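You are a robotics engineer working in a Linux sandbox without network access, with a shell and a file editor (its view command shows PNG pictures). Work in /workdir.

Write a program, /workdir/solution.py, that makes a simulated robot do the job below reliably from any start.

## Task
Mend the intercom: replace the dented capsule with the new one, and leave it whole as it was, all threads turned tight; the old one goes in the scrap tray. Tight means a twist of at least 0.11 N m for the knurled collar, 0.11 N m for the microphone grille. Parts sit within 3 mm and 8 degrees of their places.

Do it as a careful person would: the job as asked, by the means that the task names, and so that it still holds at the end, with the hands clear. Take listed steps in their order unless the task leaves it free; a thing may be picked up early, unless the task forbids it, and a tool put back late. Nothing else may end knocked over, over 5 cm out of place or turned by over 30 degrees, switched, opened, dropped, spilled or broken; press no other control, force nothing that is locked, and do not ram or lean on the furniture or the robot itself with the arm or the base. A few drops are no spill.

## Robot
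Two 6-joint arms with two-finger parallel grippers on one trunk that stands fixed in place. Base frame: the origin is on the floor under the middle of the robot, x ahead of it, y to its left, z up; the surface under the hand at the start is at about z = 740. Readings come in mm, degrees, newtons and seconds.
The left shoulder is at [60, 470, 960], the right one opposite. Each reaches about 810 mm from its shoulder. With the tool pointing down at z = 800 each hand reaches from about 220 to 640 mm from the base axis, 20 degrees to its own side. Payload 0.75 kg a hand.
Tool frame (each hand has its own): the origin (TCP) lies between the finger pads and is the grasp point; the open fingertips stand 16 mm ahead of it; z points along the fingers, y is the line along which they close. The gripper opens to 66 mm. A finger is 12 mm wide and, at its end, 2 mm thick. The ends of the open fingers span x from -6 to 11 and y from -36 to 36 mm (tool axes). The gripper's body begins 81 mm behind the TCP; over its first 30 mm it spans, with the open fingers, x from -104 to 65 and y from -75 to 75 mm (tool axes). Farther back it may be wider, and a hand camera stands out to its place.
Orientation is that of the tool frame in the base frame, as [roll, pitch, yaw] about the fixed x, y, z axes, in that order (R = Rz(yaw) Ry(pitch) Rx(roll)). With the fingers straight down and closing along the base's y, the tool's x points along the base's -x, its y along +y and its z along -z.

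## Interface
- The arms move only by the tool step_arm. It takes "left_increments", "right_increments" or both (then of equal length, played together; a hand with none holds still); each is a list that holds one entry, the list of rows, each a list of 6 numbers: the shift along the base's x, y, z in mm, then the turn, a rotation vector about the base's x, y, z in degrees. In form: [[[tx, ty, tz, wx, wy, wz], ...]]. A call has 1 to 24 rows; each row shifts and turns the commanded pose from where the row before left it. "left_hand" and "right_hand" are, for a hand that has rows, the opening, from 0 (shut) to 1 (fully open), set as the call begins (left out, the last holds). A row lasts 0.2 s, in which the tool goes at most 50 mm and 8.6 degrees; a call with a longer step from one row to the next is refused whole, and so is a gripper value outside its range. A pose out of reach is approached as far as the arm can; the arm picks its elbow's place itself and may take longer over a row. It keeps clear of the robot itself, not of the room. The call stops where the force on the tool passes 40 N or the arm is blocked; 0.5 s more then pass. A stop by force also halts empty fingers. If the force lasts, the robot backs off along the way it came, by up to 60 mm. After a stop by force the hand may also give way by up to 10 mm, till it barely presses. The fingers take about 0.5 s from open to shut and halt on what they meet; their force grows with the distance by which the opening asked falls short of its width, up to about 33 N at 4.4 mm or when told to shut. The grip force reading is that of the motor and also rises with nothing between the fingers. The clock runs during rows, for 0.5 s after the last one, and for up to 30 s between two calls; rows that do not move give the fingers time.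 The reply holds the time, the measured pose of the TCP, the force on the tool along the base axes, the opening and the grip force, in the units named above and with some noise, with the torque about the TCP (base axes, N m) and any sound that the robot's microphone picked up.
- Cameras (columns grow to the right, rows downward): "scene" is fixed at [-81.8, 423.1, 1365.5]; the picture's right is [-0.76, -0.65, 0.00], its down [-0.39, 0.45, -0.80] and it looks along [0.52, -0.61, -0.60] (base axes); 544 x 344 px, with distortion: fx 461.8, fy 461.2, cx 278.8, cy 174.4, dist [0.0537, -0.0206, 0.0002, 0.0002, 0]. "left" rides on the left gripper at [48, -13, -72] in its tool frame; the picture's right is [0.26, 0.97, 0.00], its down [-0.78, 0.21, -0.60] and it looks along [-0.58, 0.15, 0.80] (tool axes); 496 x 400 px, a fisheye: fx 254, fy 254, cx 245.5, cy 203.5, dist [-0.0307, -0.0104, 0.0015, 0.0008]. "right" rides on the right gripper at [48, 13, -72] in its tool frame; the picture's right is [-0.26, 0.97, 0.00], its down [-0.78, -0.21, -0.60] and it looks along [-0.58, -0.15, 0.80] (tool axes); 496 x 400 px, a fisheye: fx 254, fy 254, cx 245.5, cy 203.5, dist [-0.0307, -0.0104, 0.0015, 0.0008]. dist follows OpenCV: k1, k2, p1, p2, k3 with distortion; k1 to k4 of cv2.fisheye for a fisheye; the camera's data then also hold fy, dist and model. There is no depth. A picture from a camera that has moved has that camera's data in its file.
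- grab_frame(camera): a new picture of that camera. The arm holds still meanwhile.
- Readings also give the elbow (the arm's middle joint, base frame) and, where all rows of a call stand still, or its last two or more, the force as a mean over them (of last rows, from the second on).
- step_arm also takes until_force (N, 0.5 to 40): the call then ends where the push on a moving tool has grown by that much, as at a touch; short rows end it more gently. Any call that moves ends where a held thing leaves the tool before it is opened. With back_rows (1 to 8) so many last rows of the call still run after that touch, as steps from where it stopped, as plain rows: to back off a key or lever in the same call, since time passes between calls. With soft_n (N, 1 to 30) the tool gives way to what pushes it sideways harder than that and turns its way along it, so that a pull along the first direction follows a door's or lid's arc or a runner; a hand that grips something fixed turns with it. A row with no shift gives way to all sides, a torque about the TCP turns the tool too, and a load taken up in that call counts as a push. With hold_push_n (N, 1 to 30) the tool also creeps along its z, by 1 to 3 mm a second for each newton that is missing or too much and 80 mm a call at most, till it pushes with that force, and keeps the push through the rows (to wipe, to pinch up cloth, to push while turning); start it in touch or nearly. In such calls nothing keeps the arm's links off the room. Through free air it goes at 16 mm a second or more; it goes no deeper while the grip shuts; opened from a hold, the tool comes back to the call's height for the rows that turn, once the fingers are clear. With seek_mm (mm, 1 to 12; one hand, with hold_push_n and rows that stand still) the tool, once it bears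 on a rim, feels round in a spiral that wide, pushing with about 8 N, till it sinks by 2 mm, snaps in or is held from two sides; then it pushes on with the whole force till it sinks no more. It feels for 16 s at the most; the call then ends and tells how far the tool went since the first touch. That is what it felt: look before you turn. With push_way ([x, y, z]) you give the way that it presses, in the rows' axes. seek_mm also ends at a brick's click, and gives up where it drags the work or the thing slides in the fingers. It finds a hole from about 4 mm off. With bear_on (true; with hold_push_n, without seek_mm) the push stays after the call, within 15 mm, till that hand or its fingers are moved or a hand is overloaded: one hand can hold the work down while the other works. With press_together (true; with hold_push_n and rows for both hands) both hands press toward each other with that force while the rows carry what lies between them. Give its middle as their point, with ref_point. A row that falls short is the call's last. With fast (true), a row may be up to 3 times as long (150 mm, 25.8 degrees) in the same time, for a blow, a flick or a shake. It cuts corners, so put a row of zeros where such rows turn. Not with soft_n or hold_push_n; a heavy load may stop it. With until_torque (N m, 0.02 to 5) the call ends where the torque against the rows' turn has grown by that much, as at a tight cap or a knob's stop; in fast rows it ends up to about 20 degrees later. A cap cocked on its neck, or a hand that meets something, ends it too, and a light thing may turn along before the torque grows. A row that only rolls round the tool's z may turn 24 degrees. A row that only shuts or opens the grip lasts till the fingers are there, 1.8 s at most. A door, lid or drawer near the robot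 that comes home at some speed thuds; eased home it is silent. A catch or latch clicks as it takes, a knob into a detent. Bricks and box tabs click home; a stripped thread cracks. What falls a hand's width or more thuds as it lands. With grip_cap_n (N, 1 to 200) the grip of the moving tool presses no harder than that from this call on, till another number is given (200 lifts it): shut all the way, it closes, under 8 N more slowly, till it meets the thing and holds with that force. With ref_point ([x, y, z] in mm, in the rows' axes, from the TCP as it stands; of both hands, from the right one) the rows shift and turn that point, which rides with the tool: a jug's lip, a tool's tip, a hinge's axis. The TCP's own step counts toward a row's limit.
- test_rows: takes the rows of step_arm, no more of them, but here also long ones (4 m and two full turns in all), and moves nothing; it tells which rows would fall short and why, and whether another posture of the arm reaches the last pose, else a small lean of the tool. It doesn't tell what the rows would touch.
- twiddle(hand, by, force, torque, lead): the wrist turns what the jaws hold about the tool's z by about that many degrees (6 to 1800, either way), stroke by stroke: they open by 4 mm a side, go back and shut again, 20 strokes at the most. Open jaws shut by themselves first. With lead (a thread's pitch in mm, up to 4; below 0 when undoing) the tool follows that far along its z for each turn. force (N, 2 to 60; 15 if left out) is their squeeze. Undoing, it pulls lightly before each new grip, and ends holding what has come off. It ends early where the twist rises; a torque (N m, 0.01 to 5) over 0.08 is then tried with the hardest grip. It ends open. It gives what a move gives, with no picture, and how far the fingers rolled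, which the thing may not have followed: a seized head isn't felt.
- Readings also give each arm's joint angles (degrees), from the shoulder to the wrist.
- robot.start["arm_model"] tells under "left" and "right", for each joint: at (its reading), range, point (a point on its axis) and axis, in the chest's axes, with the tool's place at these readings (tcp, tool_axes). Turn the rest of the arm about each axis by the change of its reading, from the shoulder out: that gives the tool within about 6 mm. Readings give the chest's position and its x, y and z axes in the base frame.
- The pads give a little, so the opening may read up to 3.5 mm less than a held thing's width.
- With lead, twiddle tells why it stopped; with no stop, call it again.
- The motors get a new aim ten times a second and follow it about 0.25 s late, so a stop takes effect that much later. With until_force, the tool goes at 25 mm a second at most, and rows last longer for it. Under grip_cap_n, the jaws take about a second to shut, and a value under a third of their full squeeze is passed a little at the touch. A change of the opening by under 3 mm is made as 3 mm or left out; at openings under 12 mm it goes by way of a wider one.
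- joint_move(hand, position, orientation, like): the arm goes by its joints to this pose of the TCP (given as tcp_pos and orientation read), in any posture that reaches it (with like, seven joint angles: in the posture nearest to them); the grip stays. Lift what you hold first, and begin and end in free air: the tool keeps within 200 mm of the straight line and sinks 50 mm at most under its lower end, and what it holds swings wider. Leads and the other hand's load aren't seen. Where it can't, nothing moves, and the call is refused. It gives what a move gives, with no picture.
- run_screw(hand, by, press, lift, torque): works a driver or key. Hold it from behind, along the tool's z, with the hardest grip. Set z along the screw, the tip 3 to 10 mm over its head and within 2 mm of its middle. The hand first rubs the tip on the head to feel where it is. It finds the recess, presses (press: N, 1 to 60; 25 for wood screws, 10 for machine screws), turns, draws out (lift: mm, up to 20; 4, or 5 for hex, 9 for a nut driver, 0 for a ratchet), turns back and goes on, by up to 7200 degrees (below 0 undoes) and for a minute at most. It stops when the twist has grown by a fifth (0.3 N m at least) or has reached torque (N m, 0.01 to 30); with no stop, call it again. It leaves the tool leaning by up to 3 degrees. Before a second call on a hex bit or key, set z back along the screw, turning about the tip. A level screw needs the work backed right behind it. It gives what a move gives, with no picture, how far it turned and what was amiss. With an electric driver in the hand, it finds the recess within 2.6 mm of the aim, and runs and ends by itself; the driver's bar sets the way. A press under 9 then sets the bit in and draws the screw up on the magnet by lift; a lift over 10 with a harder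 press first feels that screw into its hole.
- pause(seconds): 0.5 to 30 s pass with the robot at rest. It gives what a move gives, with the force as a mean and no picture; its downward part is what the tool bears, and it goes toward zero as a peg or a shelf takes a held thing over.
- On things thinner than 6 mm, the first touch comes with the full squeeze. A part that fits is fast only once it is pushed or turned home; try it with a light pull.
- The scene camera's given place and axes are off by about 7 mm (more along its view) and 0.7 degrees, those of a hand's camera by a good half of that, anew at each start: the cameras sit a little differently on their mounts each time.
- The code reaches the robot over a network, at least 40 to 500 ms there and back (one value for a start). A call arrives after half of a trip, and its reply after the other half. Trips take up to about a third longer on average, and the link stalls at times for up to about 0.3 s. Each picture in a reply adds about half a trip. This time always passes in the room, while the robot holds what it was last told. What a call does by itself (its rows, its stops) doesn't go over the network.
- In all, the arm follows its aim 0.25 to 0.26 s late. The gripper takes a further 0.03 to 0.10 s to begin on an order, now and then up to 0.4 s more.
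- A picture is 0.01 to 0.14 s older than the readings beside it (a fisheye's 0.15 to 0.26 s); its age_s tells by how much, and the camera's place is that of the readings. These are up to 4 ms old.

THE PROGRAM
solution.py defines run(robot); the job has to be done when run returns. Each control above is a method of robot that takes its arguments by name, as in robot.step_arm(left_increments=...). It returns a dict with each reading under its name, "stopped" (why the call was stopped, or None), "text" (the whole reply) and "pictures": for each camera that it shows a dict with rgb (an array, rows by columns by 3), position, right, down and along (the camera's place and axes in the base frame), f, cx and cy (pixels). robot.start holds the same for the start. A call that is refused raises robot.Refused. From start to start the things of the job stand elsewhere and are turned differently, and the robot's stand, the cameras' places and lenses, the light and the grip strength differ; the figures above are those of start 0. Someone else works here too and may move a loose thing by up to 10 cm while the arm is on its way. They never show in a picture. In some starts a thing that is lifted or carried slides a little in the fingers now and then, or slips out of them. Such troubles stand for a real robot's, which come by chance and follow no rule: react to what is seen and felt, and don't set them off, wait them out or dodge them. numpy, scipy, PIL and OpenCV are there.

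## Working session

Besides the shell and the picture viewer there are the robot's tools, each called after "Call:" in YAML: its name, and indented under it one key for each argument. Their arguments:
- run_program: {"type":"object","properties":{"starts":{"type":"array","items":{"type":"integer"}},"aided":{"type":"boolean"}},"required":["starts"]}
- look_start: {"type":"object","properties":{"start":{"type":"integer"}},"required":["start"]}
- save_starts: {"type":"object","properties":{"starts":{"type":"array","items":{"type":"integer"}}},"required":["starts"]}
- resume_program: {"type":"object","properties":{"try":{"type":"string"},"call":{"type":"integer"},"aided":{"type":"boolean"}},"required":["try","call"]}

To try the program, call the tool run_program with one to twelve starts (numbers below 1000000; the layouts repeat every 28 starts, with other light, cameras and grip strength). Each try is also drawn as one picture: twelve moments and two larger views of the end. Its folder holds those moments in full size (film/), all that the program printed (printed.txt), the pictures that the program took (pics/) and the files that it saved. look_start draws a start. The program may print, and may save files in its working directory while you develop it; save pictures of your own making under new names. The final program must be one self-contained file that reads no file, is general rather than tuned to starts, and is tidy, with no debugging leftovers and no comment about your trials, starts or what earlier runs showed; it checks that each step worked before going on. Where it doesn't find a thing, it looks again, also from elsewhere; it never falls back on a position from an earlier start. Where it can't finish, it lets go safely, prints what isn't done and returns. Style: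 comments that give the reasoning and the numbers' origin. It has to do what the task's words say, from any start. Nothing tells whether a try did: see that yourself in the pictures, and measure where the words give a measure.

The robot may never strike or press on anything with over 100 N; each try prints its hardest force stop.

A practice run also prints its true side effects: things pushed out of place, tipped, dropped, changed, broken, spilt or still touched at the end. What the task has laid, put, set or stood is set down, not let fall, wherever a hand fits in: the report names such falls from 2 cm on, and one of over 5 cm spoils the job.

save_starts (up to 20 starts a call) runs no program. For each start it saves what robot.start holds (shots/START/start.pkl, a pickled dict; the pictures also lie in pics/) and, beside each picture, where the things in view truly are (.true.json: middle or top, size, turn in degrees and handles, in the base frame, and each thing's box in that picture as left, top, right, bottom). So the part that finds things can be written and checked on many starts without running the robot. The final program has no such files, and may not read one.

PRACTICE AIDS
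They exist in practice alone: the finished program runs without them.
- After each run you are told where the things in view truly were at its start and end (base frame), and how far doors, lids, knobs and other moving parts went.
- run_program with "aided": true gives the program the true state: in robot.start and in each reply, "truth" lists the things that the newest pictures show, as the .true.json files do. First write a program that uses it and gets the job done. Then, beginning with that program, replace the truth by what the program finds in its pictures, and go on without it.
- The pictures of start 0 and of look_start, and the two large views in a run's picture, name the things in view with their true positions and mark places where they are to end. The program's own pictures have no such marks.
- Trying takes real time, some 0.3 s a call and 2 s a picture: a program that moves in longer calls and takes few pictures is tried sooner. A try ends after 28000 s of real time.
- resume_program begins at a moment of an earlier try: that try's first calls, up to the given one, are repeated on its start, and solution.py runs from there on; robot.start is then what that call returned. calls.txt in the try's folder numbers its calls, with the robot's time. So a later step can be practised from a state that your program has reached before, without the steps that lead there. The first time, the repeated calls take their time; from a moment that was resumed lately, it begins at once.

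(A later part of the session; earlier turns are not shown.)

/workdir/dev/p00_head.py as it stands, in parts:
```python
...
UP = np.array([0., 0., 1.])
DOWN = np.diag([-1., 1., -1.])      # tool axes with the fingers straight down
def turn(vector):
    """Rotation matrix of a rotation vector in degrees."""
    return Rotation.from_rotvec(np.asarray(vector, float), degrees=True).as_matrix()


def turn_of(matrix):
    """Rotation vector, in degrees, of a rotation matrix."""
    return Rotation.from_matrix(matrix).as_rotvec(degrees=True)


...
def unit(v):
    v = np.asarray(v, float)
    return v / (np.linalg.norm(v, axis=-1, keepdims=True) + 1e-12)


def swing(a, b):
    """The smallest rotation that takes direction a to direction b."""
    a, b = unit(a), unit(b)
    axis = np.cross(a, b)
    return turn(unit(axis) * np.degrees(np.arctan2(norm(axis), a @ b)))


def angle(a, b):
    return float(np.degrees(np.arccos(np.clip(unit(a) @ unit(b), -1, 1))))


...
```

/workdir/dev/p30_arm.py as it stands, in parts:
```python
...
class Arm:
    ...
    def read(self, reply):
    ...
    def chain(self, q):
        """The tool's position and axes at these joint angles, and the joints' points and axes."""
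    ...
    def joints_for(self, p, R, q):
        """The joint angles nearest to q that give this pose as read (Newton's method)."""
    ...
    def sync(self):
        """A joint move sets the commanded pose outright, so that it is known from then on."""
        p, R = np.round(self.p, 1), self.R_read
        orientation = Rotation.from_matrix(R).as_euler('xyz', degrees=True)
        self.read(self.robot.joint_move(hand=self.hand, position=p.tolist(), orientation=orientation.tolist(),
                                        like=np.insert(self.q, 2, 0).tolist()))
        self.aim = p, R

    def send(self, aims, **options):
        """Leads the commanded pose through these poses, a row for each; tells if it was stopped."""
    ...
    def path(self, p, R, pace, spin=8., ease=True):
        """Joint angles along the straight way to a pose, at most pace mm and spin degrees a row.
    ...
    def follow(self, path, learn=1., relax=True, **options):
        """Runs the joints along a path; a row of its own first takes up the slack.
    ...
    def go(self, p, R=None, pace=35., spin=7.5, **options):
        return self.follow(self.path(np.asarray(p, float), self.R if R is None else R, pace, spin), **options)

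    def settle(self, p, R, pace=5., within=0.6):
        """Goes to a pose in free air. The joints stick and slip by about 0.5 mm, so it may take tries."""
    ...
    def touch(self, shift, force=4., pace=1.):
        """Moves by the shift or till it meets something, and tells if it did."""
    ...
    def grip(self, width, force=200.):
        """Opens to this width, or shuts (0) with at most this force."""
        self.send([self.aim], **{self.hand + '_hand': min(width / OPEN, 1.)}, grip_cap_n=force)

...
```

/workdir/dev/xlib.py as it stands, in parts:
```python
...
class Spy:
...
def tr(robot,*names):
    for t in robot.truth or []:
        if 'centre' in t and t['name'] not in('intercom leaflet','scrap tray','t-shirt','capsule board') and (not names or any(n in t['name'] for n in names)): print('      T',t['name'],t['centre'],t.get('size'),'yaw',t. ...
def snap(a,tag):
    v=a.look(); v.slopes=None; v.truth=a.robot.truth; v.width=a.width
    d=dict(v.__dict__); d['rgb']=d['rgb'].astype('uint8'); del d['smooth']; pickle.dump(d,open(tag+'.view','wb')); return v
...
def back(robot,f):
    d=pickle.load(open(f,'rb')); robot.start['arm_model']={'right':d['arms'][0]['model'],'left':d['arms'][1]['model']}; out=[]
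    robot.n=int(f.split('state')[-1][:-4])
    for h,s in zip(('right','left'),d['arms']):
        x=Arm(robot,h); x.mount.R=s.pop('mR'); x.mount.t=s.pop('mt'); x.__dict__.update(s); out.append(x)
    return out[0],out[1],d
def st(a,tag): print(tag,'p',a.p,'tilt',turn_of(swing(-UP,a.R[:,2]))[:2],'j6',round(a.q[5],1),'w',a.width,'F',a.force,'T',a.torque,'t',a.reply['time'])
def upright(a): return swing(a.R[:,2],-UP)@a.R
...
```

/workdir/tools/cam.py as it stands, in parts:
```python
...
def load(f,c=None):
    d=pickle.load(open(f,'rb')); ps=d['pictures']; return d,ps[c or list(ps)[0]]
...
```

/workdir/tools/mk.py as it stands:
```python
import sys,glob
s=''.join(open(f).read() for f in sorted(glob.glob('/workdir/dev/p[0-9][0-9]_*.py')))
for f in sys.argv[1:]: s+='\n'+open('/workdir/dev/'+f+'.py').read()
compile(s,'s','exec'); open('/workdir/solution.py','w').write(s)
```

```bash
cd /workdir; cat > dev/x8.py <<'E'
def lag(a): return a.joints_for(*a.aim,a.q)-a.q
def rock(a,axis,deg,pivot,**o):
    p,R=a.aim; T=turn(axis*deg)
    n=int(abs(deg))+1
    return a.send([(pivot+turn(axis*deg*s)@(p-pivot),turn(axis*deg*s)@R) for s in np.arange(1,n+1)/n],**o)
def run(robot):
    robot=Spy(robot); a,L,d=back(robot,'/workdir/runs/020_start0/state281.pkl'); foot=d['foot']
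    a.settle(foot+UP*94-2*a.R[:,0],upright(a))
    a.grip(0); st(a,'shut'); snap(a,'l0'); tr(robot,'inter','dent'); print('lag',lag(a))
    X=a.R[:,0].copy(); piv=a.aim[0]-UP*18
    for k,deg in enumerate([2,2,2,2,-8,-2,-2,-2,-2,8]):
        rock(a,X,deg,piv); st(a,f'rock{k}'); snap(a,f'r{k}'); tr(robot,'inter','dent'); print('lag',lag(a))
    a.go(a.p+UP*5,pace=2,relax=False,learn=0); st(a,'up'); snap(a,'l1'); tr(robot,'inter','dent')
    a.go(a.p+UP*25,pace=4); st(a,'up'); snap(a,'l2'); tr(robot,'inter','dent'); print('sag',a.sag)
    for k in range(3):
        a.read(robot.pause(seconds=5)); st(a,'pause'); snap(a,'l3'); tr(robot,'inter','dent')
E
python3 tools/mk.py xlib x8
```

```text
(no output)
```

Call:
resume_program:
  try: "020_start0"
  call: 281
  aided: true

```text
start 0: the program ran to its end; ended at 508 s after 35 calls; force stops 0; side effects: wj capsule old is still touched; picture: runs/023_start0/film.png
truly, at the start (base frame, mm): intercom microphone middle [346.0, -49.0, 778.0], turned -62.0 degrees; new capsule middle [436.0, -285.0, 763.0], turned -135.0 degrees; microphone grille middle [346.0, -49.0, 831.0], turned -62.0 degrees; scrap tray top [438.0, 122.0, 744.0], turned -115.0 degrees; capsule board middle [421.0, -257.0, 748.0], turned -81.0 degrees; scrap tray middle [438.0, 122.0, 751.0], turned -115.0 degrees; intercom leaflet middle [638.0, -56.0, 873.0], turned -92.0 degrees
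truly, at the end (base frame, mm): intercom microphone middle [346.0, -49.0, 778.0], turned -62.0 degrees; shock ring middle [422.0, -129.0, 743.0], turned -119.0 degrees; pop filter middle [235.0, -107.0, 751.0], turned -116.0 degrees; new capsule middle [436.0, -285.0, 763.0], turned -135.0 degrees; knurled collar middle [364.0, -146.0, 750.0], turned 159.0 degrees; microphone grille middle [300.0, -189.0, 768.0], turned -118.0 degrees; dented capsule middle [348.0, -49.0, 855.0], turned -60.0 degrees; scrap tray top [438.0, 122.0, 744.0], turned -115.0 degrees; scrap tray middle [438.0, 122.0, 751.0], turned -115.0 degrees; capsule board middle [421.0, -257.0, 748.0], turned -81.0 degrees; intercom leaflet middle [638.0, -56.0, 873.0], turned -92.0 degrees
 [346.0, -49.0, 778.0] [112.0, 112.0, 76.0] yaw -62.0 tilt 0 [740.0, 816.0]
      T dented capsule [347.0, -50.0, 827.0] [26.0, 26.0, 31.0] yaw -60.0 tilt 6 [809.0, 844.0]
lag [-0.03 -0.19  0.69  0.48 -1.76 -0.62]
rock8 p [350.7 -51.7 835.8] tilt [4.82 5.93] j6 -5.9 w 18.4 F [2.7 1.7 0. ] T [-0.22 -0.18  0.03] t 483.1
      T intercom microphone [346.0, -49.0, 778.0] [112.0, 112.0, 76.0] yaw -62.0 tilt 0 [740.0, 816.0]
      T dented capsule [347.0, -50.0, 827.0] [26.0, 26.0, 31.0] yaw -60.0 tilt 8 [809.0, 845.0]
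lag [-0.03 -0.04  0.54  0.51 -1.55 -0.64]
rock9 p [348.7 -50.7 834.9] tilt [0.15 0.19] j6 0.7 w 18.4 F [-3.2 -4.  -0.4] T [ 0.12 -0.01  0.  ] t 485.8
      T intercom microphone [346.0, -49.0, 778.0] [112.0, 112.0, 76.0] yaw -62.0 tilt 0 [740.0, 816.0]
      T dented capsule [346.0, -49.0, 827.0] [26.0, 26.0, 31.0] yaw -60.0 tilt 1 [811.0, 843.0]
lag [ 0.25 -0.33  0.81 -0.32 -1.96 -0.23]
up p [348.8 -50.6 838.2] tilt [-0.02  0.31] j6 0.7 w 18.4 F [-0.1  0.9 -4.6] T [ 0.12 -0.14 -0.02] t 487.6
      T intercom microphone [346.0, -49.0, 778.0] [112.0, 112.0, 76.0] yaw -62.0 tilt 0 [740.0, 816.0]
      T dented capsule [347.0, -49.0, 830.0] [26.0, 26.0, 31.0] yaw -60.0 tilt 2 [814.0, 846.0]
up p [348.7 -51.1 861. ] tilt [-0.32  0.4 ] j6 0.8 w 18.4 F [-2.1 -3.  -2.3] T [ 0.12 -0.12 -0.01] t 490.6
      T intercom microphone [346.0, -49.0, 778.0] [112.0, 112.0, 76.0] yaw -62.0 tilt 0 [740.0, 816.0]
      T dented capsule [347.0, -50.0, 853.0] [26.0, 26.0, 31.0] yaw -60.0 tilt 2 [837.0, 869.0]
sag [ 0.05 -0.81  0.67 -0.14 -1.73 -0.2 ]
pause p [349.  -50.7 862. ] tilt [-0.24  0.34] j6 0.8 w 18.4 F [-1.91 -2.65 -1.45] T [ 0.05 -0.04 -0.02] t 496.4
      T intercom microphone [346.0, -49.0, 778.0] [112.0, 112.0, 76.0] yaw -62.0 tilt 0 [740.0, 816.0]
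      T dented capsule [347.0, -49.0, 854.0] [26.0, 26.0, 31.0] yaw -60.0 tilt 2 [838.0, 870.0]
pause p [349.4 -50.4 862.9] tilt [-0.24  0.34] j6 0.8 w 18.4 F [-1.1  -1.38 -1.  ] T [ 0.05 -0.01 -0.01] t 502.2
      T intercom microphone [346.0, -49.0, 778.0] [112.0, 112.0, 76.0] yaw -62.0 tilt 0 [740.0, 816.0]
      T dented capsule [348.0, -49.0, 855.0] [26.0, 26.0, 31.0] yaw -60.0 tilt 2 [839.0, 871.0]
pause p [349.7 -50.3 863.3] tilt [-0.1   0.36] j6 0.7 w 18.4 F [-0.51 -0.65 -0.84] T [ 0.01 -0.02 -0.04] t 508.0
      T intercom microphone [346.0, -49.0, 778.0] [112.0, 112.0, 76.0] yaw -62.0 tilt 0 [740.0, 816.0]
      T dented capsule [348.0, -49.0, 855.0] [26.0, 26.0, 31.0] yaw -60.0 tilt 2 [839.0, 871.0]
```

```bash
cd /workdir; cut -c1-200 runs/023_start0/printed.txt | head -42
```

```text
shut p [348.5 -50.8 832.2] tilt [0.08 0.11] j6 0.6 w 18.4 F [-0.03  0.36 -0.12] T [-0.06  0.04 -0.01] t 469.1
      T intercom microphone [346.0, -49.0, 778.0] [112.0, 112.0, 76.0] yaw -61.0 tilt 0 [740.0, 816.0]
      T dented capsule [346.0, -49.0, 825.0] [26.0, 26.0, 31.0] yaw -61.0 tilt 0 [809.0, 840.0]
lag [ 0.19 -0.52  0.61 -0.22 -1.58 -0.11]
rock0 p [348.1 -50.8 832.2] tilt [-0.8 -1.1] j6 2.0 w 18.5 F [-0.6 -2.6  0.3] T [0.47 0.29 0.  ] t 470.6
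      T intercom microphone [346.0, -49.0, 778.0] [112.0, 112.0, 76.0] yaw -61.0 tilt 0 [740.0, 816.0]
      T dented capsule [346.0, -49.0, 825.0] [26.0, 26.0, 31.0] yaw -62.0 tilt 0 [809.0, 840.0]
lag [ 0.43 -0.45  0.49 -0.81 -1.49  0.28]
rock1 p [347.7 -50.5 832.5] tilt [-1.99 -2.71] j6 3.7 w 18.8 F [-0.1 -0.2  2.2] T [0.47 0.49 0.  ] t 472.0
      T intercom microphone [346.0, -49.0, 778.0] [112.0, 112.0, 76.0] yaw -61.0 tilt 0 [740.0, 816.0]
      T dented capsule [346.0, -49.0, 825.0] [26.0, 26.0, 31.0] yaw -61.0 tilt 0 [809.0, 840.0]
lag [ 0.44 -0.41  0.5  -0.85 -1.51  0.34]
rock2 p [346.1 -49.6 833.1] tilt [-3.04 -4.29] j6 5.6 w 19.0 F [-0.5 -1.7  0.6] T [ 0.39  0.65 -0.07] t 473.4
      T intercom microphone [346.0, -49.0, 779.0] [112.0, 112.0, 76.0] yaw -62.0 tilt 1 [740.0, 818.0]
      T dented capsule [345.0, -48.0, 826.0] [26.0, 26.0, 31.0] yaw -62.0 tilt 1 [810.0, 841.0]
lag [ 0.35 -0.25  0.35 -1.   -1.4   0.12]
rock3 p [344.3 -48.3 834.1] tilt [-4.19 -6.06] j6 7.2 w 19.2 F [0.8 2.  1.4] T [ 0.17  0.87 -0.06] t 474.8
      T intercom microphone [345.0, -48.0, 780.0] [112.0, 112.0, 76.0] yaw -62.0 tilt 2 [739.0, 821.0]
      T dented capsule [344.0, -47.0, 827.0] [26.0, 26.0, 31.0] yaw -61.0 tilt 3 [810.0, 843.0]
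lag [ 0.13 -0.09  0.29 -0.92 -1.37  0.19]
   >> 295 step_arm heard: pop
rock4 p [348.5 -50.5 833.8] tilt [ 0.04 -0.11] j6 0.7 w 18.4 F [-0.7 -1.3  3.9] T [ 0.04 -0.17  0.04] t 477.4
      T intercom microphone [346.0, -49.0, 778.0] [112.0, 112.0, 76.0] yaw -62.0 tilt 0 [740.0, 816.0]
      T dented capsule [346.0, -49.0, 826.0] [26.0, 26.0, 31.0] yaw -60.0 tilt 1 [810.0, 842.0]
lag [ 0.1  -0.37  0.66  0.01 -1.68 -0.2 ]
rock5 p [349.  -50.7 834.1] tilt [1.05 1.26] j6 -0.6 w 18.4 F [2.3 2.8 3.7] T [-0.07 -0.12  0.05] t 478.8
      T intercom microphone [346.0, -49.0, 778.0] [112.0, 112.0, 76.0] yaw -62.0 tilt 0 [740.0, 816.0]
      T dented capsule [347.0, -49.0, 826.0] [26.0, 26.0, 31.0] yaw -60.0 tilt 3 [810.0, 842.0]
lag [-0.04 -0.37  0.73  0.38 -1.75 -0.62]
rock6 p [349.6 -51.2 835. ] tilt [2.23 2.87] j6 -2.3 w 18.4 F [ 0.1 -0.5  1.1] T [ 0.04 -0.19 -0.03] t 480.2
      T intercom microphone [346.0, -49.0, 778.0] [112.0, 112.0, 76.0] yaw -62.0 tilt 0 [740.0, 816.0]
      T dented capsule [347.0, -49.0, 826.0] [26.0, 26.0, 31.0] yaw -60.0 tilt 5 [809.0, 843.0]
lag [-0.02 -0.27  0.76  0.44 -1.86 -0.67]
rock7 p [350.1 -51.5 835.3] tilt [3.48 4.43] j6 -4.1 w 18.4 F [-1.4 -0.9  0.5] T [-0.02 -0.2  -0.01] t 481.6
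      T intercom microphone [346.0, -49.0, 778.0] [112.0, 112.0, 76.0] yaw -62.0 tilt 0 [740.0, 816.0]
      T dented capsule [347.0, -50.0, 827.0] [26.0, 26.0, 31.0] yaw -60.0 tilt 6 [809.0, 844.0]
lag [-0.03 -0.19  0.69  0.48 -1.76 -0.62]
rock8 p [350.7 -51.7 835.8] tilt [4.82 5.93] j6 -5.9 w 18.4 F [2.7 1.7 0. ] T [-0.22 -0.18  0.03] t 483.1
      T intercom microphone [346.0, -49.0, 778.0] [112.0, 112.0, 76.0] yaw -62.0 tilt 0 [740.0, 816.0]
      T dented capsule [347.0, -50.0, 827.0] [26.0, 26.0, 31.0] yaw -60.0 tilt 8 [809.0, 845.0]
lag [-0.03 -0.04  0.54  0.51 -1.55 -0.64]
rock9 p [348.7 -50.7 834.9] tilt [0.15 0.19] j6 0.7 w 18.4 F [-3.2 -4.  -0.4] T [ 0.12 -0.01  0.  ] t 485.8
```

```bash
cd /workdir
cat > dev/x8.py <<'E'
def lag(a): return a.joints_for(*a.aim,a.q)-a.q
def rock(a,axis,deg,pivot,pace=1,**o):
    p,R=a.aim; T=turn(axis*deg)
    n=int(abs(deg)/pace)+1
    return a.send([(pivot+turn(axis*deg*s)@(p-pivot),turn(axis*deg*s)@R) for s in np.arange(1,n+1)/n],**o)
def run(robot):
    robot=Spy(robot); a,L,d=back(robot,'/workdir/runs/020_start0/state281.pkl'); foot=d['foot']
    a.settle(foot+UP*94-2*a.R[:,0],upright(a))
    a.grip(0); st(a,'shut'); snap(a,'l0'); tr(robot,'inter','dent')
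    X=a.R[:,0].copy(); piv=a.aim[0]-UP*18
    for k,deg in enumerate([3,-6,7,-8,9,-10,11,-12,13,-14,15,-16,8]):
        rock(a,X,deg,piv,2); st(a,f'rock{k} {deg}'); pop='pop' in a.reply['text']; snap(a,f'r{k}'); tr(robot,'inter','dent')
        if pop: break
    rock(a,unit(turn_of(swing(a.R[:,2],-UP))),angle(a.R[:,2],-UP),piv); st(a,'up'); 
    a.go(a.p+UP*3,pace=2,relax=False,learn=0); st(a,'up'); snap(a,'l1'); tr(robot,'inter','dent')
    for f in (3,6,9,12,16,20,25,30):
        a.send([a.aim]*6,hold_push_n=f); st(a,f'push{f}'); t=a.reply['text']; snap(a,'l1'); tr(robot,'inter','dent')
        if 'heard' in t: break
    a.aim=a.p.copy(),a.aim[1]
    a.go(a.p+UP*5,pace=2,relax=False,learn=0); st(a,'up'); snap(a,'l1'); tr(robot,'inter','dent')
    a.go(a.p+UP*15,pace=4); st(a,'up'); snap(a,'l2'); tr(robot,'inter','dent'); print('sag',a.sag)
    for k in range(3):
        a.read(robot.pause(seconds=5)); st(a,'pause'); snap(a,'l3'); tr(robot,'inter','dent')
    a.go(a.p+UP*10,pace=2); st(a,'up'); a.go(a.p-UP*10,pace=2); st(a,'down'); a.go(a.p+UP*10,pace=2); st(a,'up'); a.go(a.p-UP*10,pace=2); st(a,'down')
E
python3 tools/mk.py xlib x8
```

```text
(no output)
```

Call:
resume_program:
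  try: "020_start0"
  call: 281
  aided: true

```text
start 0: the program ran to its end; ended at 526 s after 46 calls; force stops 0; side effects: wj capsule old is still touched; picture: runs/024_start0/film.png
truly, at the start (base frame, mm): intercom microphone middle [346.0, -49.0, 778.0], turned -62.0 degrees; new capsule middle [436.0, -285.0, 763.0], turned -135.0 degrees; microphone grille middle [346.0, -49.0, 831.0], turned -62.0 degrees; scrap tray top [438.0, 122.0, 744.0], turned -115.0 degrees; capsule board middle [421.0, -257.0, 748.0], turned -81.0 degrees; scrap tray middle [438.0, 122.0, 751.0], turned -115.0 degrees; intercom leaflet middle [638.0, -56.0, 873.0], turned -92.0 degrees
truly, at the end (base frame, mm): intercom microphone middle [352.0, -46.0, 778.0], turned -58.0 degrees; shock ring middle [422.0, -129.0, 743.0], turned -119.0 degrees; pop filter middle [235.0, -107.0, 751.0], turned -116.0 degrees; new capsule middle [436.0, -285.0, 763.0], turned -135.0 degrees; knurled collar middle [364.0, -146.0, 750.0], turned 159.0 degrees; microphone grille middle [300.0, -189.0, 768.0], turned -118.0 degrees; dented capsule middle [352.0, -46.0, 825.0], turned -53.0 degrees; scrap tray top [438.0, 122.0, 744.0], turned -115.0 degrees; scrap tray middle [438.0, 122.0, 751.0], turned -115.0 degrees; capsule board middle [421.0, -257.0, 748.0], turned -81.0 degrees; intercom leaflet middle [638.0, -56.0, 873.0], turned -92.0 degrees
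[740.0, 819.0]
      T dented capsule [349.0, -47.0, 827.0] [26.0, 26.0, 31.0] yaw -55.0 tilt 3 [811.0, 843.0]
   >> 312 step_arm heard: snap
push30 p [352.9 -48.9 833.6] tilt [ 1.61 -0.51] j6 -0.3 w 18.2 F [ -9.16 -15.48  30.38] T [-0.45  0.45  0.07] t 494.4
      T intercom microphone [348.0, -48.0, 779.0] [112.0, 112.0, 76.0] yaw -61.0 tilt 2 [739.0, 819.0]
      T dented capsule [350.0, -47.0, 826.0] [26.0, 26.0, 31.0] yaw -54.0 tilt 2 [810.0, 842.0]
up p [354.5 -48.5 833.6] tilt [ 1.73 -0.84] j6 -0.3 w 18.2 F [ -8.5 -15.3  12.3] T [-0.31  0.38  0.02] t 496.0
      T intercom microphone [351.0, -48.0, 779.0] [112.0, 112.0, 76.0] yaw -59.0 tilt 2 [740.0, 819.0]
      T dented capsule [352.0, -47.0, 826.0] [26.0, 26.0, 31.0] yaw -54.0 tilt 2 [810.0, 842.0]
up p [355.1 -46.7 832.7] tilt [ 1.78 -1.14] j6 0.5 w 18.2 F [ -8.1 -12.9   7. ] T [ 0.07 -0.24  0.01] t 498.2
      T intercom microphone [353.0, -45.0, 778.0] [112.0, 112.0, 76.0] yaw -59.0 tilt 1 [740.0, 817.0]
      T dented capsule [353.0, -45.0, 825.0] [26.0, 26.0, 31.0] yaw -54.0 tilt 1 [809.0, 841.0]
sag [ 0.05 -2.05  0.11 -0.14  0.58 -0.84]
pause p [355.2 -46.6 832.7] tilt [ 1.84 -1.06] j6 0.4 w 18.2 F [ -7.4  -11.82   6.82] T [ 0.11 -0.11  0.04] t 504.0
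      T intercom microphone [353.0, -45.0, 778.0] [112.0, 112.0, 76.0] yaw -59.0 tilt 1 [740.0, 817.0]
      T dented capsule [353.0, -45.0, 825.0] [26.0, 26.0, 31.0] yaw -54.0 tilt 1 [809.0, 841.0]
pause p [355.2 -46.5 832.6] tilt [ 1.76 -1.  ] j6 0.4 w 18.2 F [ -6.66 -10.58   7.8 ] T [ 0.01 -0.06 -0.05] t 509.8
      T intercom microphone [353.0, -45.0, 778.0] [112.0, 112.0, 76.0] yaw -59.0 tilt 0 [740.0, 817.0]
      T dented capsule [353.0, -45.0, 825.0] [26.0, 26.0, 31.0] yaw -54.0 tilt 1 [809.0, 841.0]
pause p [355.1 -46.5 832.5] tilt [ 1.76 -1.  ] j6 0.4 w 18.2 F [ -6.24 -10.01   8.49] T [-0.06 -0.01 -0.06] t 515.6
      T intercom microphone [353.0, -45.0, 778.0] [112.0, 112.0, 76.0] yaw -59.0 tilt 0 [740.0, 817.0]
      T dented capsule [353.0, -45.0, 825.0] [26.0, 26.0, 31.0] yaw -53.0 tilt 0 [809.0, 840.0]
up p [353.8 -47.2 832.5] tilt [ 1.24 -0.86] j6 0.5 w 18.2 F [-3.8 -8.5 -8.6] T [ 0.27 -0.22 -0.05] t 518.4
down p [354.2 -47.  832.3] tilt [ 1.04 -0.96] j6 0.7 w 18.2 F [-4.  -8.2 11.5] T [-0.2   0.26 -0.03] t 521.1
up p [354.6 -47.2 832.5] tilt [ 1.   -1.18] j6 0.6 w 18.2 F [ 1.5 -1.2 -5.1] T [ 0.07  0.15 -0.01] t 523.7
down p [354.9 -47.1 832.4] tilt [ 0.94 -1.26] j6 0.7 w 18.2 F [ -8.7 -15.    6.9] T [ 0.21 -0.01 -0.01] t 526.3
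```

```bash
cd /workdir; cut -c1-200 runs/024_start0/printed.txt | sed 's/intercom microphone/mic/; s/\[112.0, 112.0, 76.0\]//; s/\[26.0, 26.0, 31.0\]//' | head -90
```

```text
shut p [348.5 -50.8 832.2] tilt [0.08 0.11] j6 0.6 w 18.4 F [-0.03  0.36 -0.12] T [-0.06  0.04 -0.01] t 469.1
      T mic [346.0, -49.0, 778.0]  yaw -61.0 tilt 0 [740.0, 816.0]
      T dented capsule [346.0, -49.0, 825.0]  yaw -61.0 tilt 0 [809.0, 840.0]
rock0 3 p [347.7 -50.8 832.4] tilt [-1.4  -1.91] j6 2.9 w 18.7 F [-2.2 -3.  -0.2] T [0.49 0.37 0.03] t 470.4
      T mic [346.0, -49.0, 778.0]  yaw -61.0 tilt 0 [740.0, 816.0]
      T dented capsule [346.0, -49.0, 825.0]  yaw -62.0 tilt 0 [809.0, 840.0]
rock1 -6 p [348.9 -50.6 832.8] tilt [1.57 2.12] j6 -1.2 w 18.7 F [0.4 1.2 2.1] T [-0.28 -0.45 -0.02] t 472.0
      T mic [346.0, -49.0, 778.0]  yaw -61.0 tilt 0 [740.0, 816.0]
      T dented capsule [346.0, -49.0, 825.0]  yaw -61.0 tilt 0 [809.0, 840.0]
rock2 7 p [347.6 -50.5 832.7] tilt [-2.  -2.7] j6 4.2 w 18.7 F [-1.7 -3.5 -1.1] T [ 0.46  0.41 -0.05] t 473.6
      T mic [346.0, -49.0, 778.0]  yaw -61.0 tilt 0 [740.0, 816.0]
      T dented capsule [346.0, -49.0, 825.0]  yaw -60.0 tilt 0 [809.0, 840.0]
   >> 293 step_arm heard: pop
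rock3 -8 p [349.7 -50.6 834.5] tilt [2.23 2.74] j6 -2.5 w 18.2 F [0.7 0.3 1.3] T [-0.04 -0.15  0.03] t 475.4
      T mic [346.0, -49.0, 778.0]  yaw -61.0 tilt 0 [740.0, 816.0]
      T dented capsule [347.0, -49.0, 826.0]  yaw -58.0 tilt 4 [810.0, 843.0]
up p [348.5 -50.6 834.8] tilt [0.43 0.59] j6 -0.1 w 18.2 F [-4.2 -6.2  0. ] T [ 0.18 -0.04 -0.03] t 477.0
up p [348.2 -50.5 835.7] tilt [0.27 0.71] j6 -0.1 w 18.2 F [ 0.1  0.1 -4.5] T [ 0.22 -0.09  0.01] t 478.2
      T mic [346.0, -49.0, 778.0]  yaw -61.0 tilt 0 [740.0, 816.0]
      T dented capsule [346.0, -49.0, 828.0]  yaw -58.0 tilt 2 [812.0, 844.0]
push3 p [349.4 -49.8 836.4] tilt [0.53 0.4 ] j6 -0.1 w 18.2 F [ 1.21  1.15 -0.83] T [-0.3   0.21  0.  ] t 480.2
      T mic [346.0, -49.0, 778.0]  yaw -61.0 tilt 0 [740.0, 816.0]
      T dented capsule [347.0, -48.0, 828.0]  yaw -56.0 tilt 4 [812.0, 845.0]
push6 p [350.5 -49.3 834.4] tilt [ 0.96 -0.04] j6 -0.1 w 18.2 F [-2.62 -4.46  8.54] T [-0.15  0.1   0.02] t 482.2
      T mic [347.0, -49.0, 779.0]  yaw -62.0 tilt 1 [740.0, 818.0]
      T dented capsule [348.0, -48.0, 827.0]  yaw -56.0 tilt 3 [810.0, 843.0]
push9 p [350.4 -49.3 834.3] tilt [ 0.96 -0.04] j6 -0.1 w 18.2 F [-3.38 -5.55 11.32] T [-0.2   0.13  0.  ] t 484.3
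      T mic [347.0, -49.0, 779.0]  yaw -62.0 tilt 1 [740.0, 818.0]
      T dented capsule [348.0, -48.0, 826.0]  yaw -56.0 tilt 3 [810.0, 843.0]
push12 p [350.6 -49.3 834.2] tilt [ 1.04 -0.1 ] j6 -0.1 w 18.2 F [-3.79 -6.49 14.02] T [-0.27  0.16  0.02] t 486.3
      T mic [347.0, -49.0, 779.0]  yaw -62.0 tilt 1 [740.0, 818.0]
      T dented capsule [348.0, -48.0, 826.0]  yaw -55.0 tilt 3 [810.0, 843.0]
push16 p [351.3 -49.1 834.1] tilt [ 1.12 -0.16] j6 -0.1 w 18.2 F [-4.82 -7.86 17.49] T [-0.36  0.24  0.03] t 488.3
      T mic [347.0, -49.0, 779.0]  yaw -62.0 tilt 1 [740.0, 818.0]
      T dented capsule [349.0, -47.0, 826.0]  yaw -55.0 tilt 3 [810.0, 843.0]
push20 p [351.8 -48.9 834.2] tilt [ 1.28 -0.27] j6 -0.1 w 18.2 F [ -6.44 -10.8   20.65] T [-0.39  0.3  -0.02] t 490.3
      T mic [347.0, -48.0, 779.0]  yaw -62.0 tilt 2 [740.0, 819.0]
      T dented capsule [349.0, -47.0, 827.0]  yaw -54.0 tilt 3 [810.0, 843.0]
push25 p [352.1 -48.7 834.3] tilt [ 1.45 -0.39] j6 -0.1 w 18.2 F [ -7.48 -12.93  25.23] T [-0.48  0.3   0.06] t 492.3
      T mic [347.0, -48.0, 779.0]  yaw -62.0 tilt 2 [740.0, 819.0]
      T dented capsule [349.0, -47.0, 827.0]  yaw -55.0 tilt 3 [811.0, 843.0]
   >> 312 step_arm heard: snap
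push30 p [352.9 -48.9 833.6] tilt [ 1.61 -0.51] j6 -0.3 w 18.2 F [ -9.16 -15.48  30.38] T [-0.45  0.45  0.07] t 494.4
      T mic [348.0, -48.0, 779.0]  yaw -61.0 tilt 2 [739.0, 819.0]
      T dented capsule [350.0, -47.0, 826.0]  yaw -54.0 tilt 2 [810.0, 842.0]
up p [354.5 -48.5 833.6] tilt [ 1.73 -0.84] j6 -0.3 w 18.2 F [ -8.5 -15.3  12.3] T [-0.31  0.38  0.02] t 496.0
      T mic [351.0, -48.0, 779.0]  yaw -59.0 tilt 2 [740.0, 819.0]
      T dented capsule [352.0, -47.0, 826.0]  yaw -54.0 tilt 2 [810.0, 842.0]
up p [355.1 -46.7 832.7] tilt [ 1.78 -1.14] j6 0.5 w 18.2 F [ -8.1 -12.9   7. ] T [ 0.07 -0.24  0.01] t 498.2
      T mic [353.0, -45.0, 778.0]  yaw -59.0 tilt 1 [740.0, 817.0]
      T dented capsule [353.0, -45.0, 825.0]  yaw -54.0 tilt 1 [809.0, 841.0]
sag [ 0.05 -2.05  0.11 -0.14  0.58 -0.84]
pause p [355.2 -46.6 832.7] tilt [ 1.84 -1.06] j6 0.4 w 18.2 F [ -7.4  -11.82   6.82] T [ 0.11 -0.11  0.04] t 504.0
      T mic [353.0, -45.0, 778.0]  yaw -59.0 tilt 1 [740.0, 817.0]
      T dented capsule [353.0, -45.0, 825.0]  yaw -54.0 tilt 1 [809.0, 841.0]
pause p [355.2 -46.5 832.6] tilt [ 1.76 -1.  ] j6 0.4 w 18.2 F [ -6.66 -10.58   7.8 ] T [ 0.01 -0.06 -0.05] t 509.8
      T mic [353.0, -45.0, 778.0]  yaw -59.0 tilt 0 [740.0, 817.0]
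      T dented capsule [353.0, -45.0, 825.0]  yaw -54.0 tilt 1 [809.0, 841.0]
pause p [355.1 -46.5 832.5] tilt [ 1.76 -1.  ] j6 0.4 w 18.2 F [ -6.24 -10.01   8.49] T [-0.06 -0.01 -0.06] t 515.6
      T mic [353.0, -45.0, 778.0]  yaw -59.0 tilt 0 [740.0, 817.0]
      T dented capsule [353.0, -45.0, 825.0]  yaw -53.0 tilt 0 [809.0, 840.0]
up p [353.8 -47.2 832.5] tilt [ 1.24 -0.86] j6 0.5 w 18.2 F [-3.8 -8.5 -8.6] T [ 0.27 -0.22 -0.05] t 518.4
down p [354.2 -47.  832.3] tilt [ 1.04 -0.96] j6 0.7 w 18.2 F [-4.  -8.2 11.5] T [-0.2   0.26 -0.03] t 521.1
up p [354.6 -47.2 832.5] tilt [ 1.   -1.18] j6 0.6 w 18.2 F [ 1.5 -1.2 -5.1] T [ 0.07  0.15 -0.01] t 523.7
down p [354.9 -47.1 832.4] tilt [ 0.94 -1.26] j6 0.7 w 18.2 F [ -8.7 -15.    6.9] T [ 0.21 -0.01 -0.01] t 526.3
```

```bash
cd /workdir
cat >> dev/xlib.py <<'E'

def lag(a): return a.joints_for(*a.aim,a.q)-a.q
def tau(a):
    at,_,P,A=a.chain(a.q); return np.cross(A,at-P)@a.force/1000+A@a.torque
def rock(a,axis,deg,pivot,pace=1,**o):
    p,R=a.aim; n=int(abs(deg)/pace)+1
    return a.send([(pivot+turn(axis*deg*s)@(p-pivot),turn(axis*deg*s)@R) for s in np.arange(1,n+1)/n],**o)
E
cat > dev/x8.py <<'E'
def run(robot):
    robot=Spy(robot); a,L,d=back(robot,'/workdir/runs/020_start0/state281.pkl'); foot=d['foot']
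    a.go(foot+UP*160,upright(a)); D=[]
    rng=np.random.default_rng(0)
    for c in ([300,-100,860],):
      a.go(c,DOWN); a.grip(0); a.go([300,-110,765],DOWN); a.touch(-UP*20); st(a,'touch')
      p0,R0=a.aim
      for k in range(40):
        dp=np.r_[rng.uniform(-2,2,2),-rng.uniform(3,12)]; dr=rng.uniform(-1.,1.,3)
        s=a.send([(p0+dp,turn(dr)@R0)]*4); D.append((lag(a),tau(a),a.force,a.torque))
        if s: break
    pickle.dump(D,open('D.pkl','wb')); print(a.reply['text'])
    Lg=np.array([x[0] for x in D]); T=np.array([x[1] for x in D])
    for j in range(6):
        c=np.polyfit(Lg[:,j],T[:,j],1); print(j,c,np.std(T[:,j]-np.polyval(c,Lg[:,j])),Lg[:,j].std())
E
python3 tools/mk.py xlib x8
```

```text
(no output)
```

Call:
resume_program:
  try: "020_start0"
  call: 281
  aided: true

```text
start 0: the program ran to its end; ended at 533 s after 46 calls; force stops 0; side effects: none; picture: runs/025_start0/film.png
truly, at the start (base frame, mm): intercom microphone middle [346.0, -49.0, 778.0], turned -62.0 degrees; new capsule middle [436.0, -285.0, 763.0], turned -135.0 degrees; microphone grille middle [346.0, -49.0, 831.0], turned -62.0 degrees; scrap tray top [438.0, 122.0, 744.0], turned -115.0 degrees; capsule board middle [421.0, -257.0, 748.0], turned -81.0 degrees; scrap tray middle [438.0, 122.0, 751.0], turned -115.0 degrees; intercom leaflet middle [638.0, -56.0, 873.0], turned -92.0 degrees
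truly, at the end (base frame, mm): intercom microphone middle [346.0, -49.0, 778.0], turned -61.0 degrees; shock ring middle [422.0, -129.0, 743.0], turned -119.0 degrees; pop filter middle [235.0, -107.0, 751.0], turned -116.0 degrees; knurled collar middle [364.0, -146.0, 750.0], turned 159.0 degrees; microphone grille middle [300.0, -189.0, 768.0], turned -118.0 degrees; dented capsule middle [346.0, -49.0, 825.0], turned -61.0 degrees; scrap tray top [438.0, 122.0, 744.0], turned -115.0 degrees; capsule board middle [421.0, -257.0, 748.0], turned -81.0 degrees; scrap tray middle [438.0, 122.0, 751.0], turned -115.0 degrees; intercom leaflet middle [638.0, -56.0, 873.0], turned -92.0 degrees
   >> 287 step_arm stopped in row 12 (right hand): the force on the tool changed by as much as was asked; the commanded pose now lies on the row's line, as far along as the tool got
touch p [ 297.1 -113.2  754.5] tilt [-0.46  0.22] j6 54.8 w 0.0 F [-1.  -2.8  0.1] T [ 0.17 -0.09 -0.06] t 475.8
time: 533.0
left_tcp_pos: [249.5, 330.1, 1047.5]
left_orientation: [179.5, -0.8, 180.0]
left_ft_force: [1.2, 0.6, -0.4]
left_mean force: [-0.13, -0.12, 0.55]
left_torque: [0.01, -0.01, 0.01]
left_gripper_width: 66.0
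left_finger_force: 0.1
left_joint angles: [36.4, -22.7, 0.0, 115.1, 0.1, 88.6, 36.3]
left_elbow: [11.0, 506.0, 1260.1]
right_tcp_pos: [297.2, -112.9, 754.4]
right_orientation: [-179.9, -1.4, -179.3]
right_ft_force: [-0.8, -2.5, 11.5]
right_mean force: [-2.15, -3.3, 12.88]
right_torque: [-0.27, 0.08, 0.0]
right_gripper_width: 0.0
right_finger_force: 26.1
right_joint angles: [55.9, 35.6, 0.0, 100.3, 1.6, 45.0, 53.9]
right_elbow: [185.0, -286.0, 1168.9]
right joints allow a turn about the tool's z of: [120.0, -230.0]
chest position: [-0.1, 0.0, 960.1]
chest axes: [[1.0, 0.0, 0.0002], [0.0, 1.0, 0.0001], [-0.0002, -0.0001, 1.0]]
0 [-0.87  0.06] 0.1426976109757812 0.19133212257639662
1 [-3.3  -1.81] 1.6038659025715438 0.44115319435915384
2 [-3.08  1.06] 0.769086214741551 0.3454593557343062
3 [-0.23  0.05] 0.09321144291814877 0.3052618786487576
4 [-0.51  1.06] 0.7991958401250909 0.5963226571008888
5 [-0.02  0.02] 0.0614832093004364 0.39097684548023215
```

```bash
cd /workdir; python3 -c "
import pickle,numpy as np
np.set_printoptions(precision=2,suppress=True,linewidth=200)
D=pickle.load(open('runs/025_start0/D.pkl','rb'))
for d in D[:24]: print(*d)
"; grep -c . runs/025_start0/printed.txt; grep '>>' runs/025_start0/printed.txt | cut -c1-200 | head
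```

```text
[-0.12  0.51 -0.15  0.13 -1.26 -0.4 ] [ 0.27 -0.41  1.9   0.13  1.27  0.03] [-4.38 -5.33  3.94] [ 0.13 -0.05 -0.03]
[ 0.02  0.93  0.23  0.45 -2.84 -0.36] [-0.17 -6.43  0.11 -0.11  2.34 -0.03] [-4.84 -8.16 20.42] [-0.33  0.16  0.04]
[-0.11  1.37 -0.25 -0.22 -1.84 -0.84] [ 0.15 -5.6   1.55  0.16  2.72  0.1 ] [ -7.98 -10.95  19.37] [ 0.09 -0.04 -0.1 ]
[ 0.13  0.35  0.13 -0.02 -1.59 -0.52] [-0.07 -0.66  1.25  0.04  1.04  0.04] [-2.65 -4.1   3.98] [-0.01  0.06 -0.04]
[-0.    1.49  0.19  0.29 -3.07 -0.89] [-0.01 -7.98 -0.04  0.03  2.73  0.04] [-6.32 -9.39 25.02] [-0.36  0.18 -0.03]
[-0.08  0.54  0.04  0.17 -1.83 -0.63] [ 0.08 -2.11  1.65  0.1   1.63  0.04] [-4.99 -7.01  8.81] [ 0.13 -0.01 -0.04]
[ 0.3   1.72 -0.49 -0.22 -2.29  0.01] [-0.25 -6.56  2.28 -0.12  3.5   0.  ] [ -9.04 -14.65  23.5 ] [ 0.01 -0.05  0.  ]
[ 0.04  0.68  0.37 -0.05 -2.58 -0.99] [-0.08 -5.73 -0.97 -0.02  1.35  0.04] [-2.77 -4.38 16.54] [-0.27  0.1  -0.03]
[ 0.25  1.35 -0.1   0.36 -2.35 -0.12] [-0.21 -5.45  1.73 -0.19  2.81 -0.07] [ -7.12 -11.88  19.2 ] [ 0.03 -0.09  0.07]
[ 0.12  0.73  0.39 -0.19 -2.37  0.03] [-0.23 -5.53 -1.4  -0.02  0.99  0.03] [-1.56 -3.23 15.24] [-0.21  0.15 -0.02]
[ 0.11  0.51 -0.03 -0.31 -1.36 -0.51] [-0.03 -0.9   1.25  0.04  0.97  0.08] [-3.18 -4.58  4.44] [ 0.11 -0.11 -0.08]
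[ 0.27  0.79 -0.    0.11 -2.15 -0.63] [-0.13 -2.92  2.3   0.03  2.36  0.07] [-6.43 -9.94 12.3 ] [ 0.08 -0.04 -0.07]
[ 0.    0.79  0.36  0.63 -3.03 -1.33] [-0.25 -5.    1.11 -0.09  2.55  0.06] [-5.43 -9.02 17.48] [-0.31  0.11 -0.05]
[-0.3   0.97  0.63  0.47 -3.63 -1.12] [ 0.2  -7.17  0.36  0.    2.79 -0.03] [-6.58 -9.25 23.02] [-0.32  0.16  0.04]
[ 0.21  0.9   0.69 -0.01 -3.71 -0.18] [-0.16 -7.56  0.42 -0.01  2.9   0.02] [ -6.4  -10.26  24.41] [-0.32  0.25 -0.01]
[-0.06  0.59 -0.35  0.29 -1.69 -0.7 ] [-0.04 -1.46  2.9  -0.15  2.24 -0.03] [-6.27 -9.75  8.71] [ 0.05 -0.13  0.03]
[ 0.32  1.41  0.08  0.25 -2.97 -0.67] [-0.47 -7.88  0.49 -0.21  3.03  0.02] [ -6.22 -11.28  25.48] [-0.4   0.12 -0.01]
[ 0.08  0.83 -0.28 -0.11 -1.98 -0.71] [-0.03 -2.87  2.85  0.13  2.67  0.12] [ -7.63 -11.09  12.99] [ 0.09  0.   -0.12]
[ 0.36  1.07  0.05 -0.11 -2.16  0.02] [-0.24 -4.97  1.87 -0.03  2.76  0.06] [ -7.14 -11.51  17.93] [ 0.05 -0.05 -0.06]
[-0.11  1.53 -0.14  0.19 -2.48 -0.77] [-0.   -6.61  2.23  0.01  3.55  0.03] [ -9.51 -14.2   23.53] [ 0.02 -0.04 -0.03]
[ 0.11  1.27  0.54  0.01 -3.34 -0.8 ] [-0.11 -8.54  0.04  0.17  2.97  0.16] [ -6.96 -10.29  26.79] [-0.29  0.25 -0.15]
[-0.18  0.6  -0.13 -0.12 -1.41 -0.58] [ 0.26 -2.51  1.62 -0.    1.74 -0.04] [-5.49 -7.33  9.95] [ 0.08 -0.12  0.04]
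[-0.19  0.8  -0.15  0.39 -1.78 -0.71] [ 0.13 -2.82  2.04 -0.    2.12  0.01] [-6.32 -8.93 11.52] [ 0.08 -0.12 -0.01]
[-0.31  0.94  0.21  0.47 -2.59 -0.36] [ 0.15 -4.72  0.86 -0.09  2.2  -0.07] [-5.42 -7.85 16.08] [-0.22  0.04  0.08]
30
   >> 287 step_arm stopped in row 12 (right hand): the force on the tool changed by as much as was asked; the commanded pose now lies on the row's line, as far along as the tool got
```

```bash
cd /workdir; python3 -c "
import pickle,numpy as np
np.set_printoptions(precision=2,suppress=True,linewidth=200)
D=pickle.load(open('runs/025_start0/D.pkl','rb'))
L=np.array([d[0] for d in D]);T=np.array([d[1] for d in D]);W=np.array([np.r_[d[2],d[3]] for d in D])
A=np.c_[L,np.ones(len(L))]
for Y in (T,W):
  c=np.linalg.lstsq(A,Y,rcond=None)[0]; print(c.T); print((Y-A@c).std(0))
"
```

```text
[[-1.05  0.08  0.11 -0.2   0.11  0.08  0.28]
 [ 0.34 -3.76 -2.68  0.56  1.29 -0.41  1.48]
 [ 0.21 -1.22 -5.09  0.22 -1.07 -0.54 -0.37]
 [-0.3   0.07  0.15 -0.34  0.06 -0.05  0.1 ]
 [-0.01  0.4  -2.26 -0.06 -1.25 -0.17 -0.96]
 [ 0.09  0.02  0.03 -0.15  0.01 -0.1  -0.01]]
[0.1  0.64 0.61 0.07 0.24 0.04]
[[ 1.71 -1.23  6.6   0.69  2.5   0.7   0.99]
 [-1.47 -1.41 10.52 -0.45  4.29  0.97  2.65]
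 [-0.78  9.66  0.88 -1.49 -5.92  0.57 -5.63]
 [ 0.01 -0.   -0.19 -0.03  0.18 -0.05  0.31]
 [-0.09 -0.    0.17 -0.17 -0.13  0.07 -0.19]
 [-0.09 -0.02 -0.03  0.16 -0.02  0.1  -0.  ]]
[0.88 1.24 1.45 0.09 0.07 0.04]
```

```bash
cd /workdir
cat > dev/x8.py <<'E'
STIFF=np.radians([43,265,227,10.4,37,10.4])
def load(a,F):
    at,_,P,A=a.chain(a.q); t=np.cross(A,at-P)@F/1000
    return t/STIFF+a.slack*np.clip(t/STIFF/.1,-1,1)
def run(robot):
    robot=Spy(robot); a,L,d=back(robot,'/workdir/runs/020_start0/state281.pkl'); foot=d['foot']
    a.go(foot+UP*160,upright(a)); 
    for c in ([300,-110,860],[260,-330,860],[450,-30,860]):
      c=np.array(c,float); a.go(c,DOWN); a.grip(0); a.settle(c-UP*95,DOWN); a.sync(); a.settle(c-UP*95,DOWN); print('sag',a.sag,a.slack)
      q0=a.joints_for(c-UP*105,a.R_read,a.q)
      a.follow(a.path(c-UP*105,a.R,1.),learn=0); st(a,'near'); print(lag(a)-a.sag)
      q0=a.q
      for f in (3,6,10,15,20,25,30,20,10,0):
        a.send([a.chain(q0+a.sag+load(a,-UP*f))[:2]]*5); st(a,f'f{f}'); print('     ',lag(a)-a.sag)
      a.go(c,DOWN)
E
python3 tools/mk.py xlib x8
```

```text
(no output)
```

Call:
resume_program:
  try: "020_start0"
  call: 281
  aided: true

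```text
start 0: the program ran to its end; ended at 625 s after 85 calls; force stops 3, the hardest at 60 N; side effects: none; picture: runs/026_start0/film.png
truly, at the start (base frame, mm): intercom microphone middle [346.0, -49.0, 778.0], turned -62.0 degrees; new capsule middle [436.0, -285.0, 763.0], turned -135.0 degrees; microphone grille middle [346.0, -49.0, 831.0], turned -62.0 degrees; scrap tray top [438.0, 122.0, 744.0], turned -115.0 degrees; capsule board middle [421.0, -257.0, 748.0], turned -81.0 degrees; scrap tray middle [438.0, 122.0, 751.0], turned -115.0 degrees; intercom leaflet middle [638.0, -56.0, 873.0], turned -92.0 degrees
truly, at the end (base frame, mm): intercom microphone middle [346.0, -49.0, 778.0], turned -61.0 degrees; shock ring middle [422.0, -129.0, 743.0], turned -119.0 degrees; pop filter middle [235.0, -107.0, 751.0], turned -116.0 degrees; new capsule middle [436.0, -285.0, 763.0], turned -135.0 degrees; knurled collar middle [364.0, -146.0, 750.0], turned 159.0 degrees; microphone grille middle [300.0, -189.0, 768.0], turned -118.0 degrees; dented capsule middle [346.0, -49.0, 825.0], turned -61.0 degrees; scrap tray top [438.0, 122.0, 744.0], turned -115.0 degrees; intercom leaflet middle [638.0, -56.0, 873.0], turned -92.0 degrees; scrap tray middle [438.0, 122.0, 751.0], turned -115.0 degrees; capsule board middle [421.0, -257.0, 748.0], turned -81.0 degrees
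2.06  1.22 39.52] T [ 0.16 -0.16 -0.02] t 559.6
      [-0.01  2.57  0.82 -0.3   0.19  0.02]
f20 p [ 259.1 -330.5  756.9] tilt [-0.06  0.12] j6 32.4 w 0.0 F [-2.11 -1.18 -2.44] T [ 0.14 -0.16 -0.01] t 561.2
      [ 0.01  2.09  0.87 -0.38 -0.2   0.23]
f10 p [ 260.3 -329.6  757.3] tilt [ 0.14 -0.08] j6 32.3 w 0.0 F [-0.41  0.03 -3.82] T [-0.1   0.14  0.02] t 562.9
      [ 0.04  1.61  0.71 -0.42  0.03  0.29]
f0 p [ 268.3 -325.1  761.9] tilt [ 1.04 -1.58] j6 32.9 w 0.0 F [-0.45 -0.21 -3.52] T [-0.09  0.14  0.03] t 564.5
      [ 0.13  1.02  0.75 -0.02  0.53 -0.25]
   >> 337 step_arm right hand out of reach, approached as far as the arm can: row 14 (row 14: joint 2 at its end (1 is at the shoulder); short by 4.0 mm and 0.0 degrees)
sag [-0.11 -1.36 -0.25  0.1  -0.04 -0.17] [0.02 0.84 0.32 0.15 0.13 0.07]
near p [449.5 -30.6 755.5] tilt [-0.07  0.12] j6 47.6 w 0.0 F [-6.8 -6.6  0.3] T [-0.02 -0.06  0.02] t 606.3
[ 0.04  0.07 -0.05 -0.09 -0.23  0.08]
f3 p [449.4 -31.  754.3] tilt [-0.16  0.22] j6 47.7 w 0.0 F [4.04 4.7  7.31] T [-0.15  0.13  0.03] t 607.9
      [ 0.02  1.04  0.65 -0.15 -0.11 -0.08]
f6 p [449.4 -31.2 754.3] tilt [-0.06  0.12] j6 47.7 w 0.2 F [-3.47 -3.08  9.32] T [ 0.13 -0.15 -0.02] t 609.6
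      [ 0.03  1.69  0.33 -0.27  0.25 -0.06]
f10 p [449.5 -31.1 754.2] tilt [-0.16  0.02] j6 47.7 w 0.0 F [ 5.14  6.12 15.42] T [-0.1   0.2  -0.01] t 611.2
      [-0.01  2.12  0.76 -0.2   0.15 -0.14]
f15 p [449.6 -31.2 754.2] tilt [-0.16  0.02] j6 47.7 w 0.0 F [-1.15 -0.72 18.74] T [ 0.23 -0.1  -0.04] t 612.8
      [-0.    2.76  1.11 -0.26  0.09 -0.13]
f20 p [449.7 -31.3 754.2] tilt [-0.06 -0.08] j6 47.7 w 0.0 F [ 6.55  7.74 25.23] T [-0.19  0.27 -0.01] t 614.4
      [ 0.01  3.6   1.06 -0.34  0.39 -0.11]
f25 p [449.8 -31.4 754.1] tilt [-0.06 -0.28] j6 47.8 w 0.0 F [ 6.42  7.48 30.39] T [-0.06  0.38 -0.04] t 616.1
      [-0.03  4.41  1.04 -0.27  0.72 -0.18]
f30 p [449.8 -31.5 754.2] tilt [-0.16 -0.28] j6 47.8 w 0.0 F [-4.33 -4.59 31.66] T [ 0.25  0.01 -0.09] t 617.7
      [-0.04  4.98  1.56 -0.2   0.56 -0.22]
f20 p [449.6 -31.3 754.2] tilt [-0.16 -0.18] j6 47.8 w 0.0 F [-2.18 -1.99 24.5 ] T [ 0.16 -0.01  0.03] t 619.3
      [-0.04  3.61  1.03 -0.11  0.44 -0.2 ]
f10 p [449.5 -31.1 754.3] tilt [-0.37  0.12] j6 47.7 w 0.0 F [-3.07 -2.92 14.81] T [ 0.04 -0.11  0.03] t 621.0
      [-0.04  1.81  1.39 -0.08 -0.39 -0.08]
f0 p [450.6 -29.7 759.6] tilt [-0.07  0.12] j6 47.6 w 0.0 F [-8.05 -8.59  0.97] T [ 0.09 -0.18  0.04] t 622.6
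      [ 0.02 -0.19  1.2   0.   -1.    0.  ]
```

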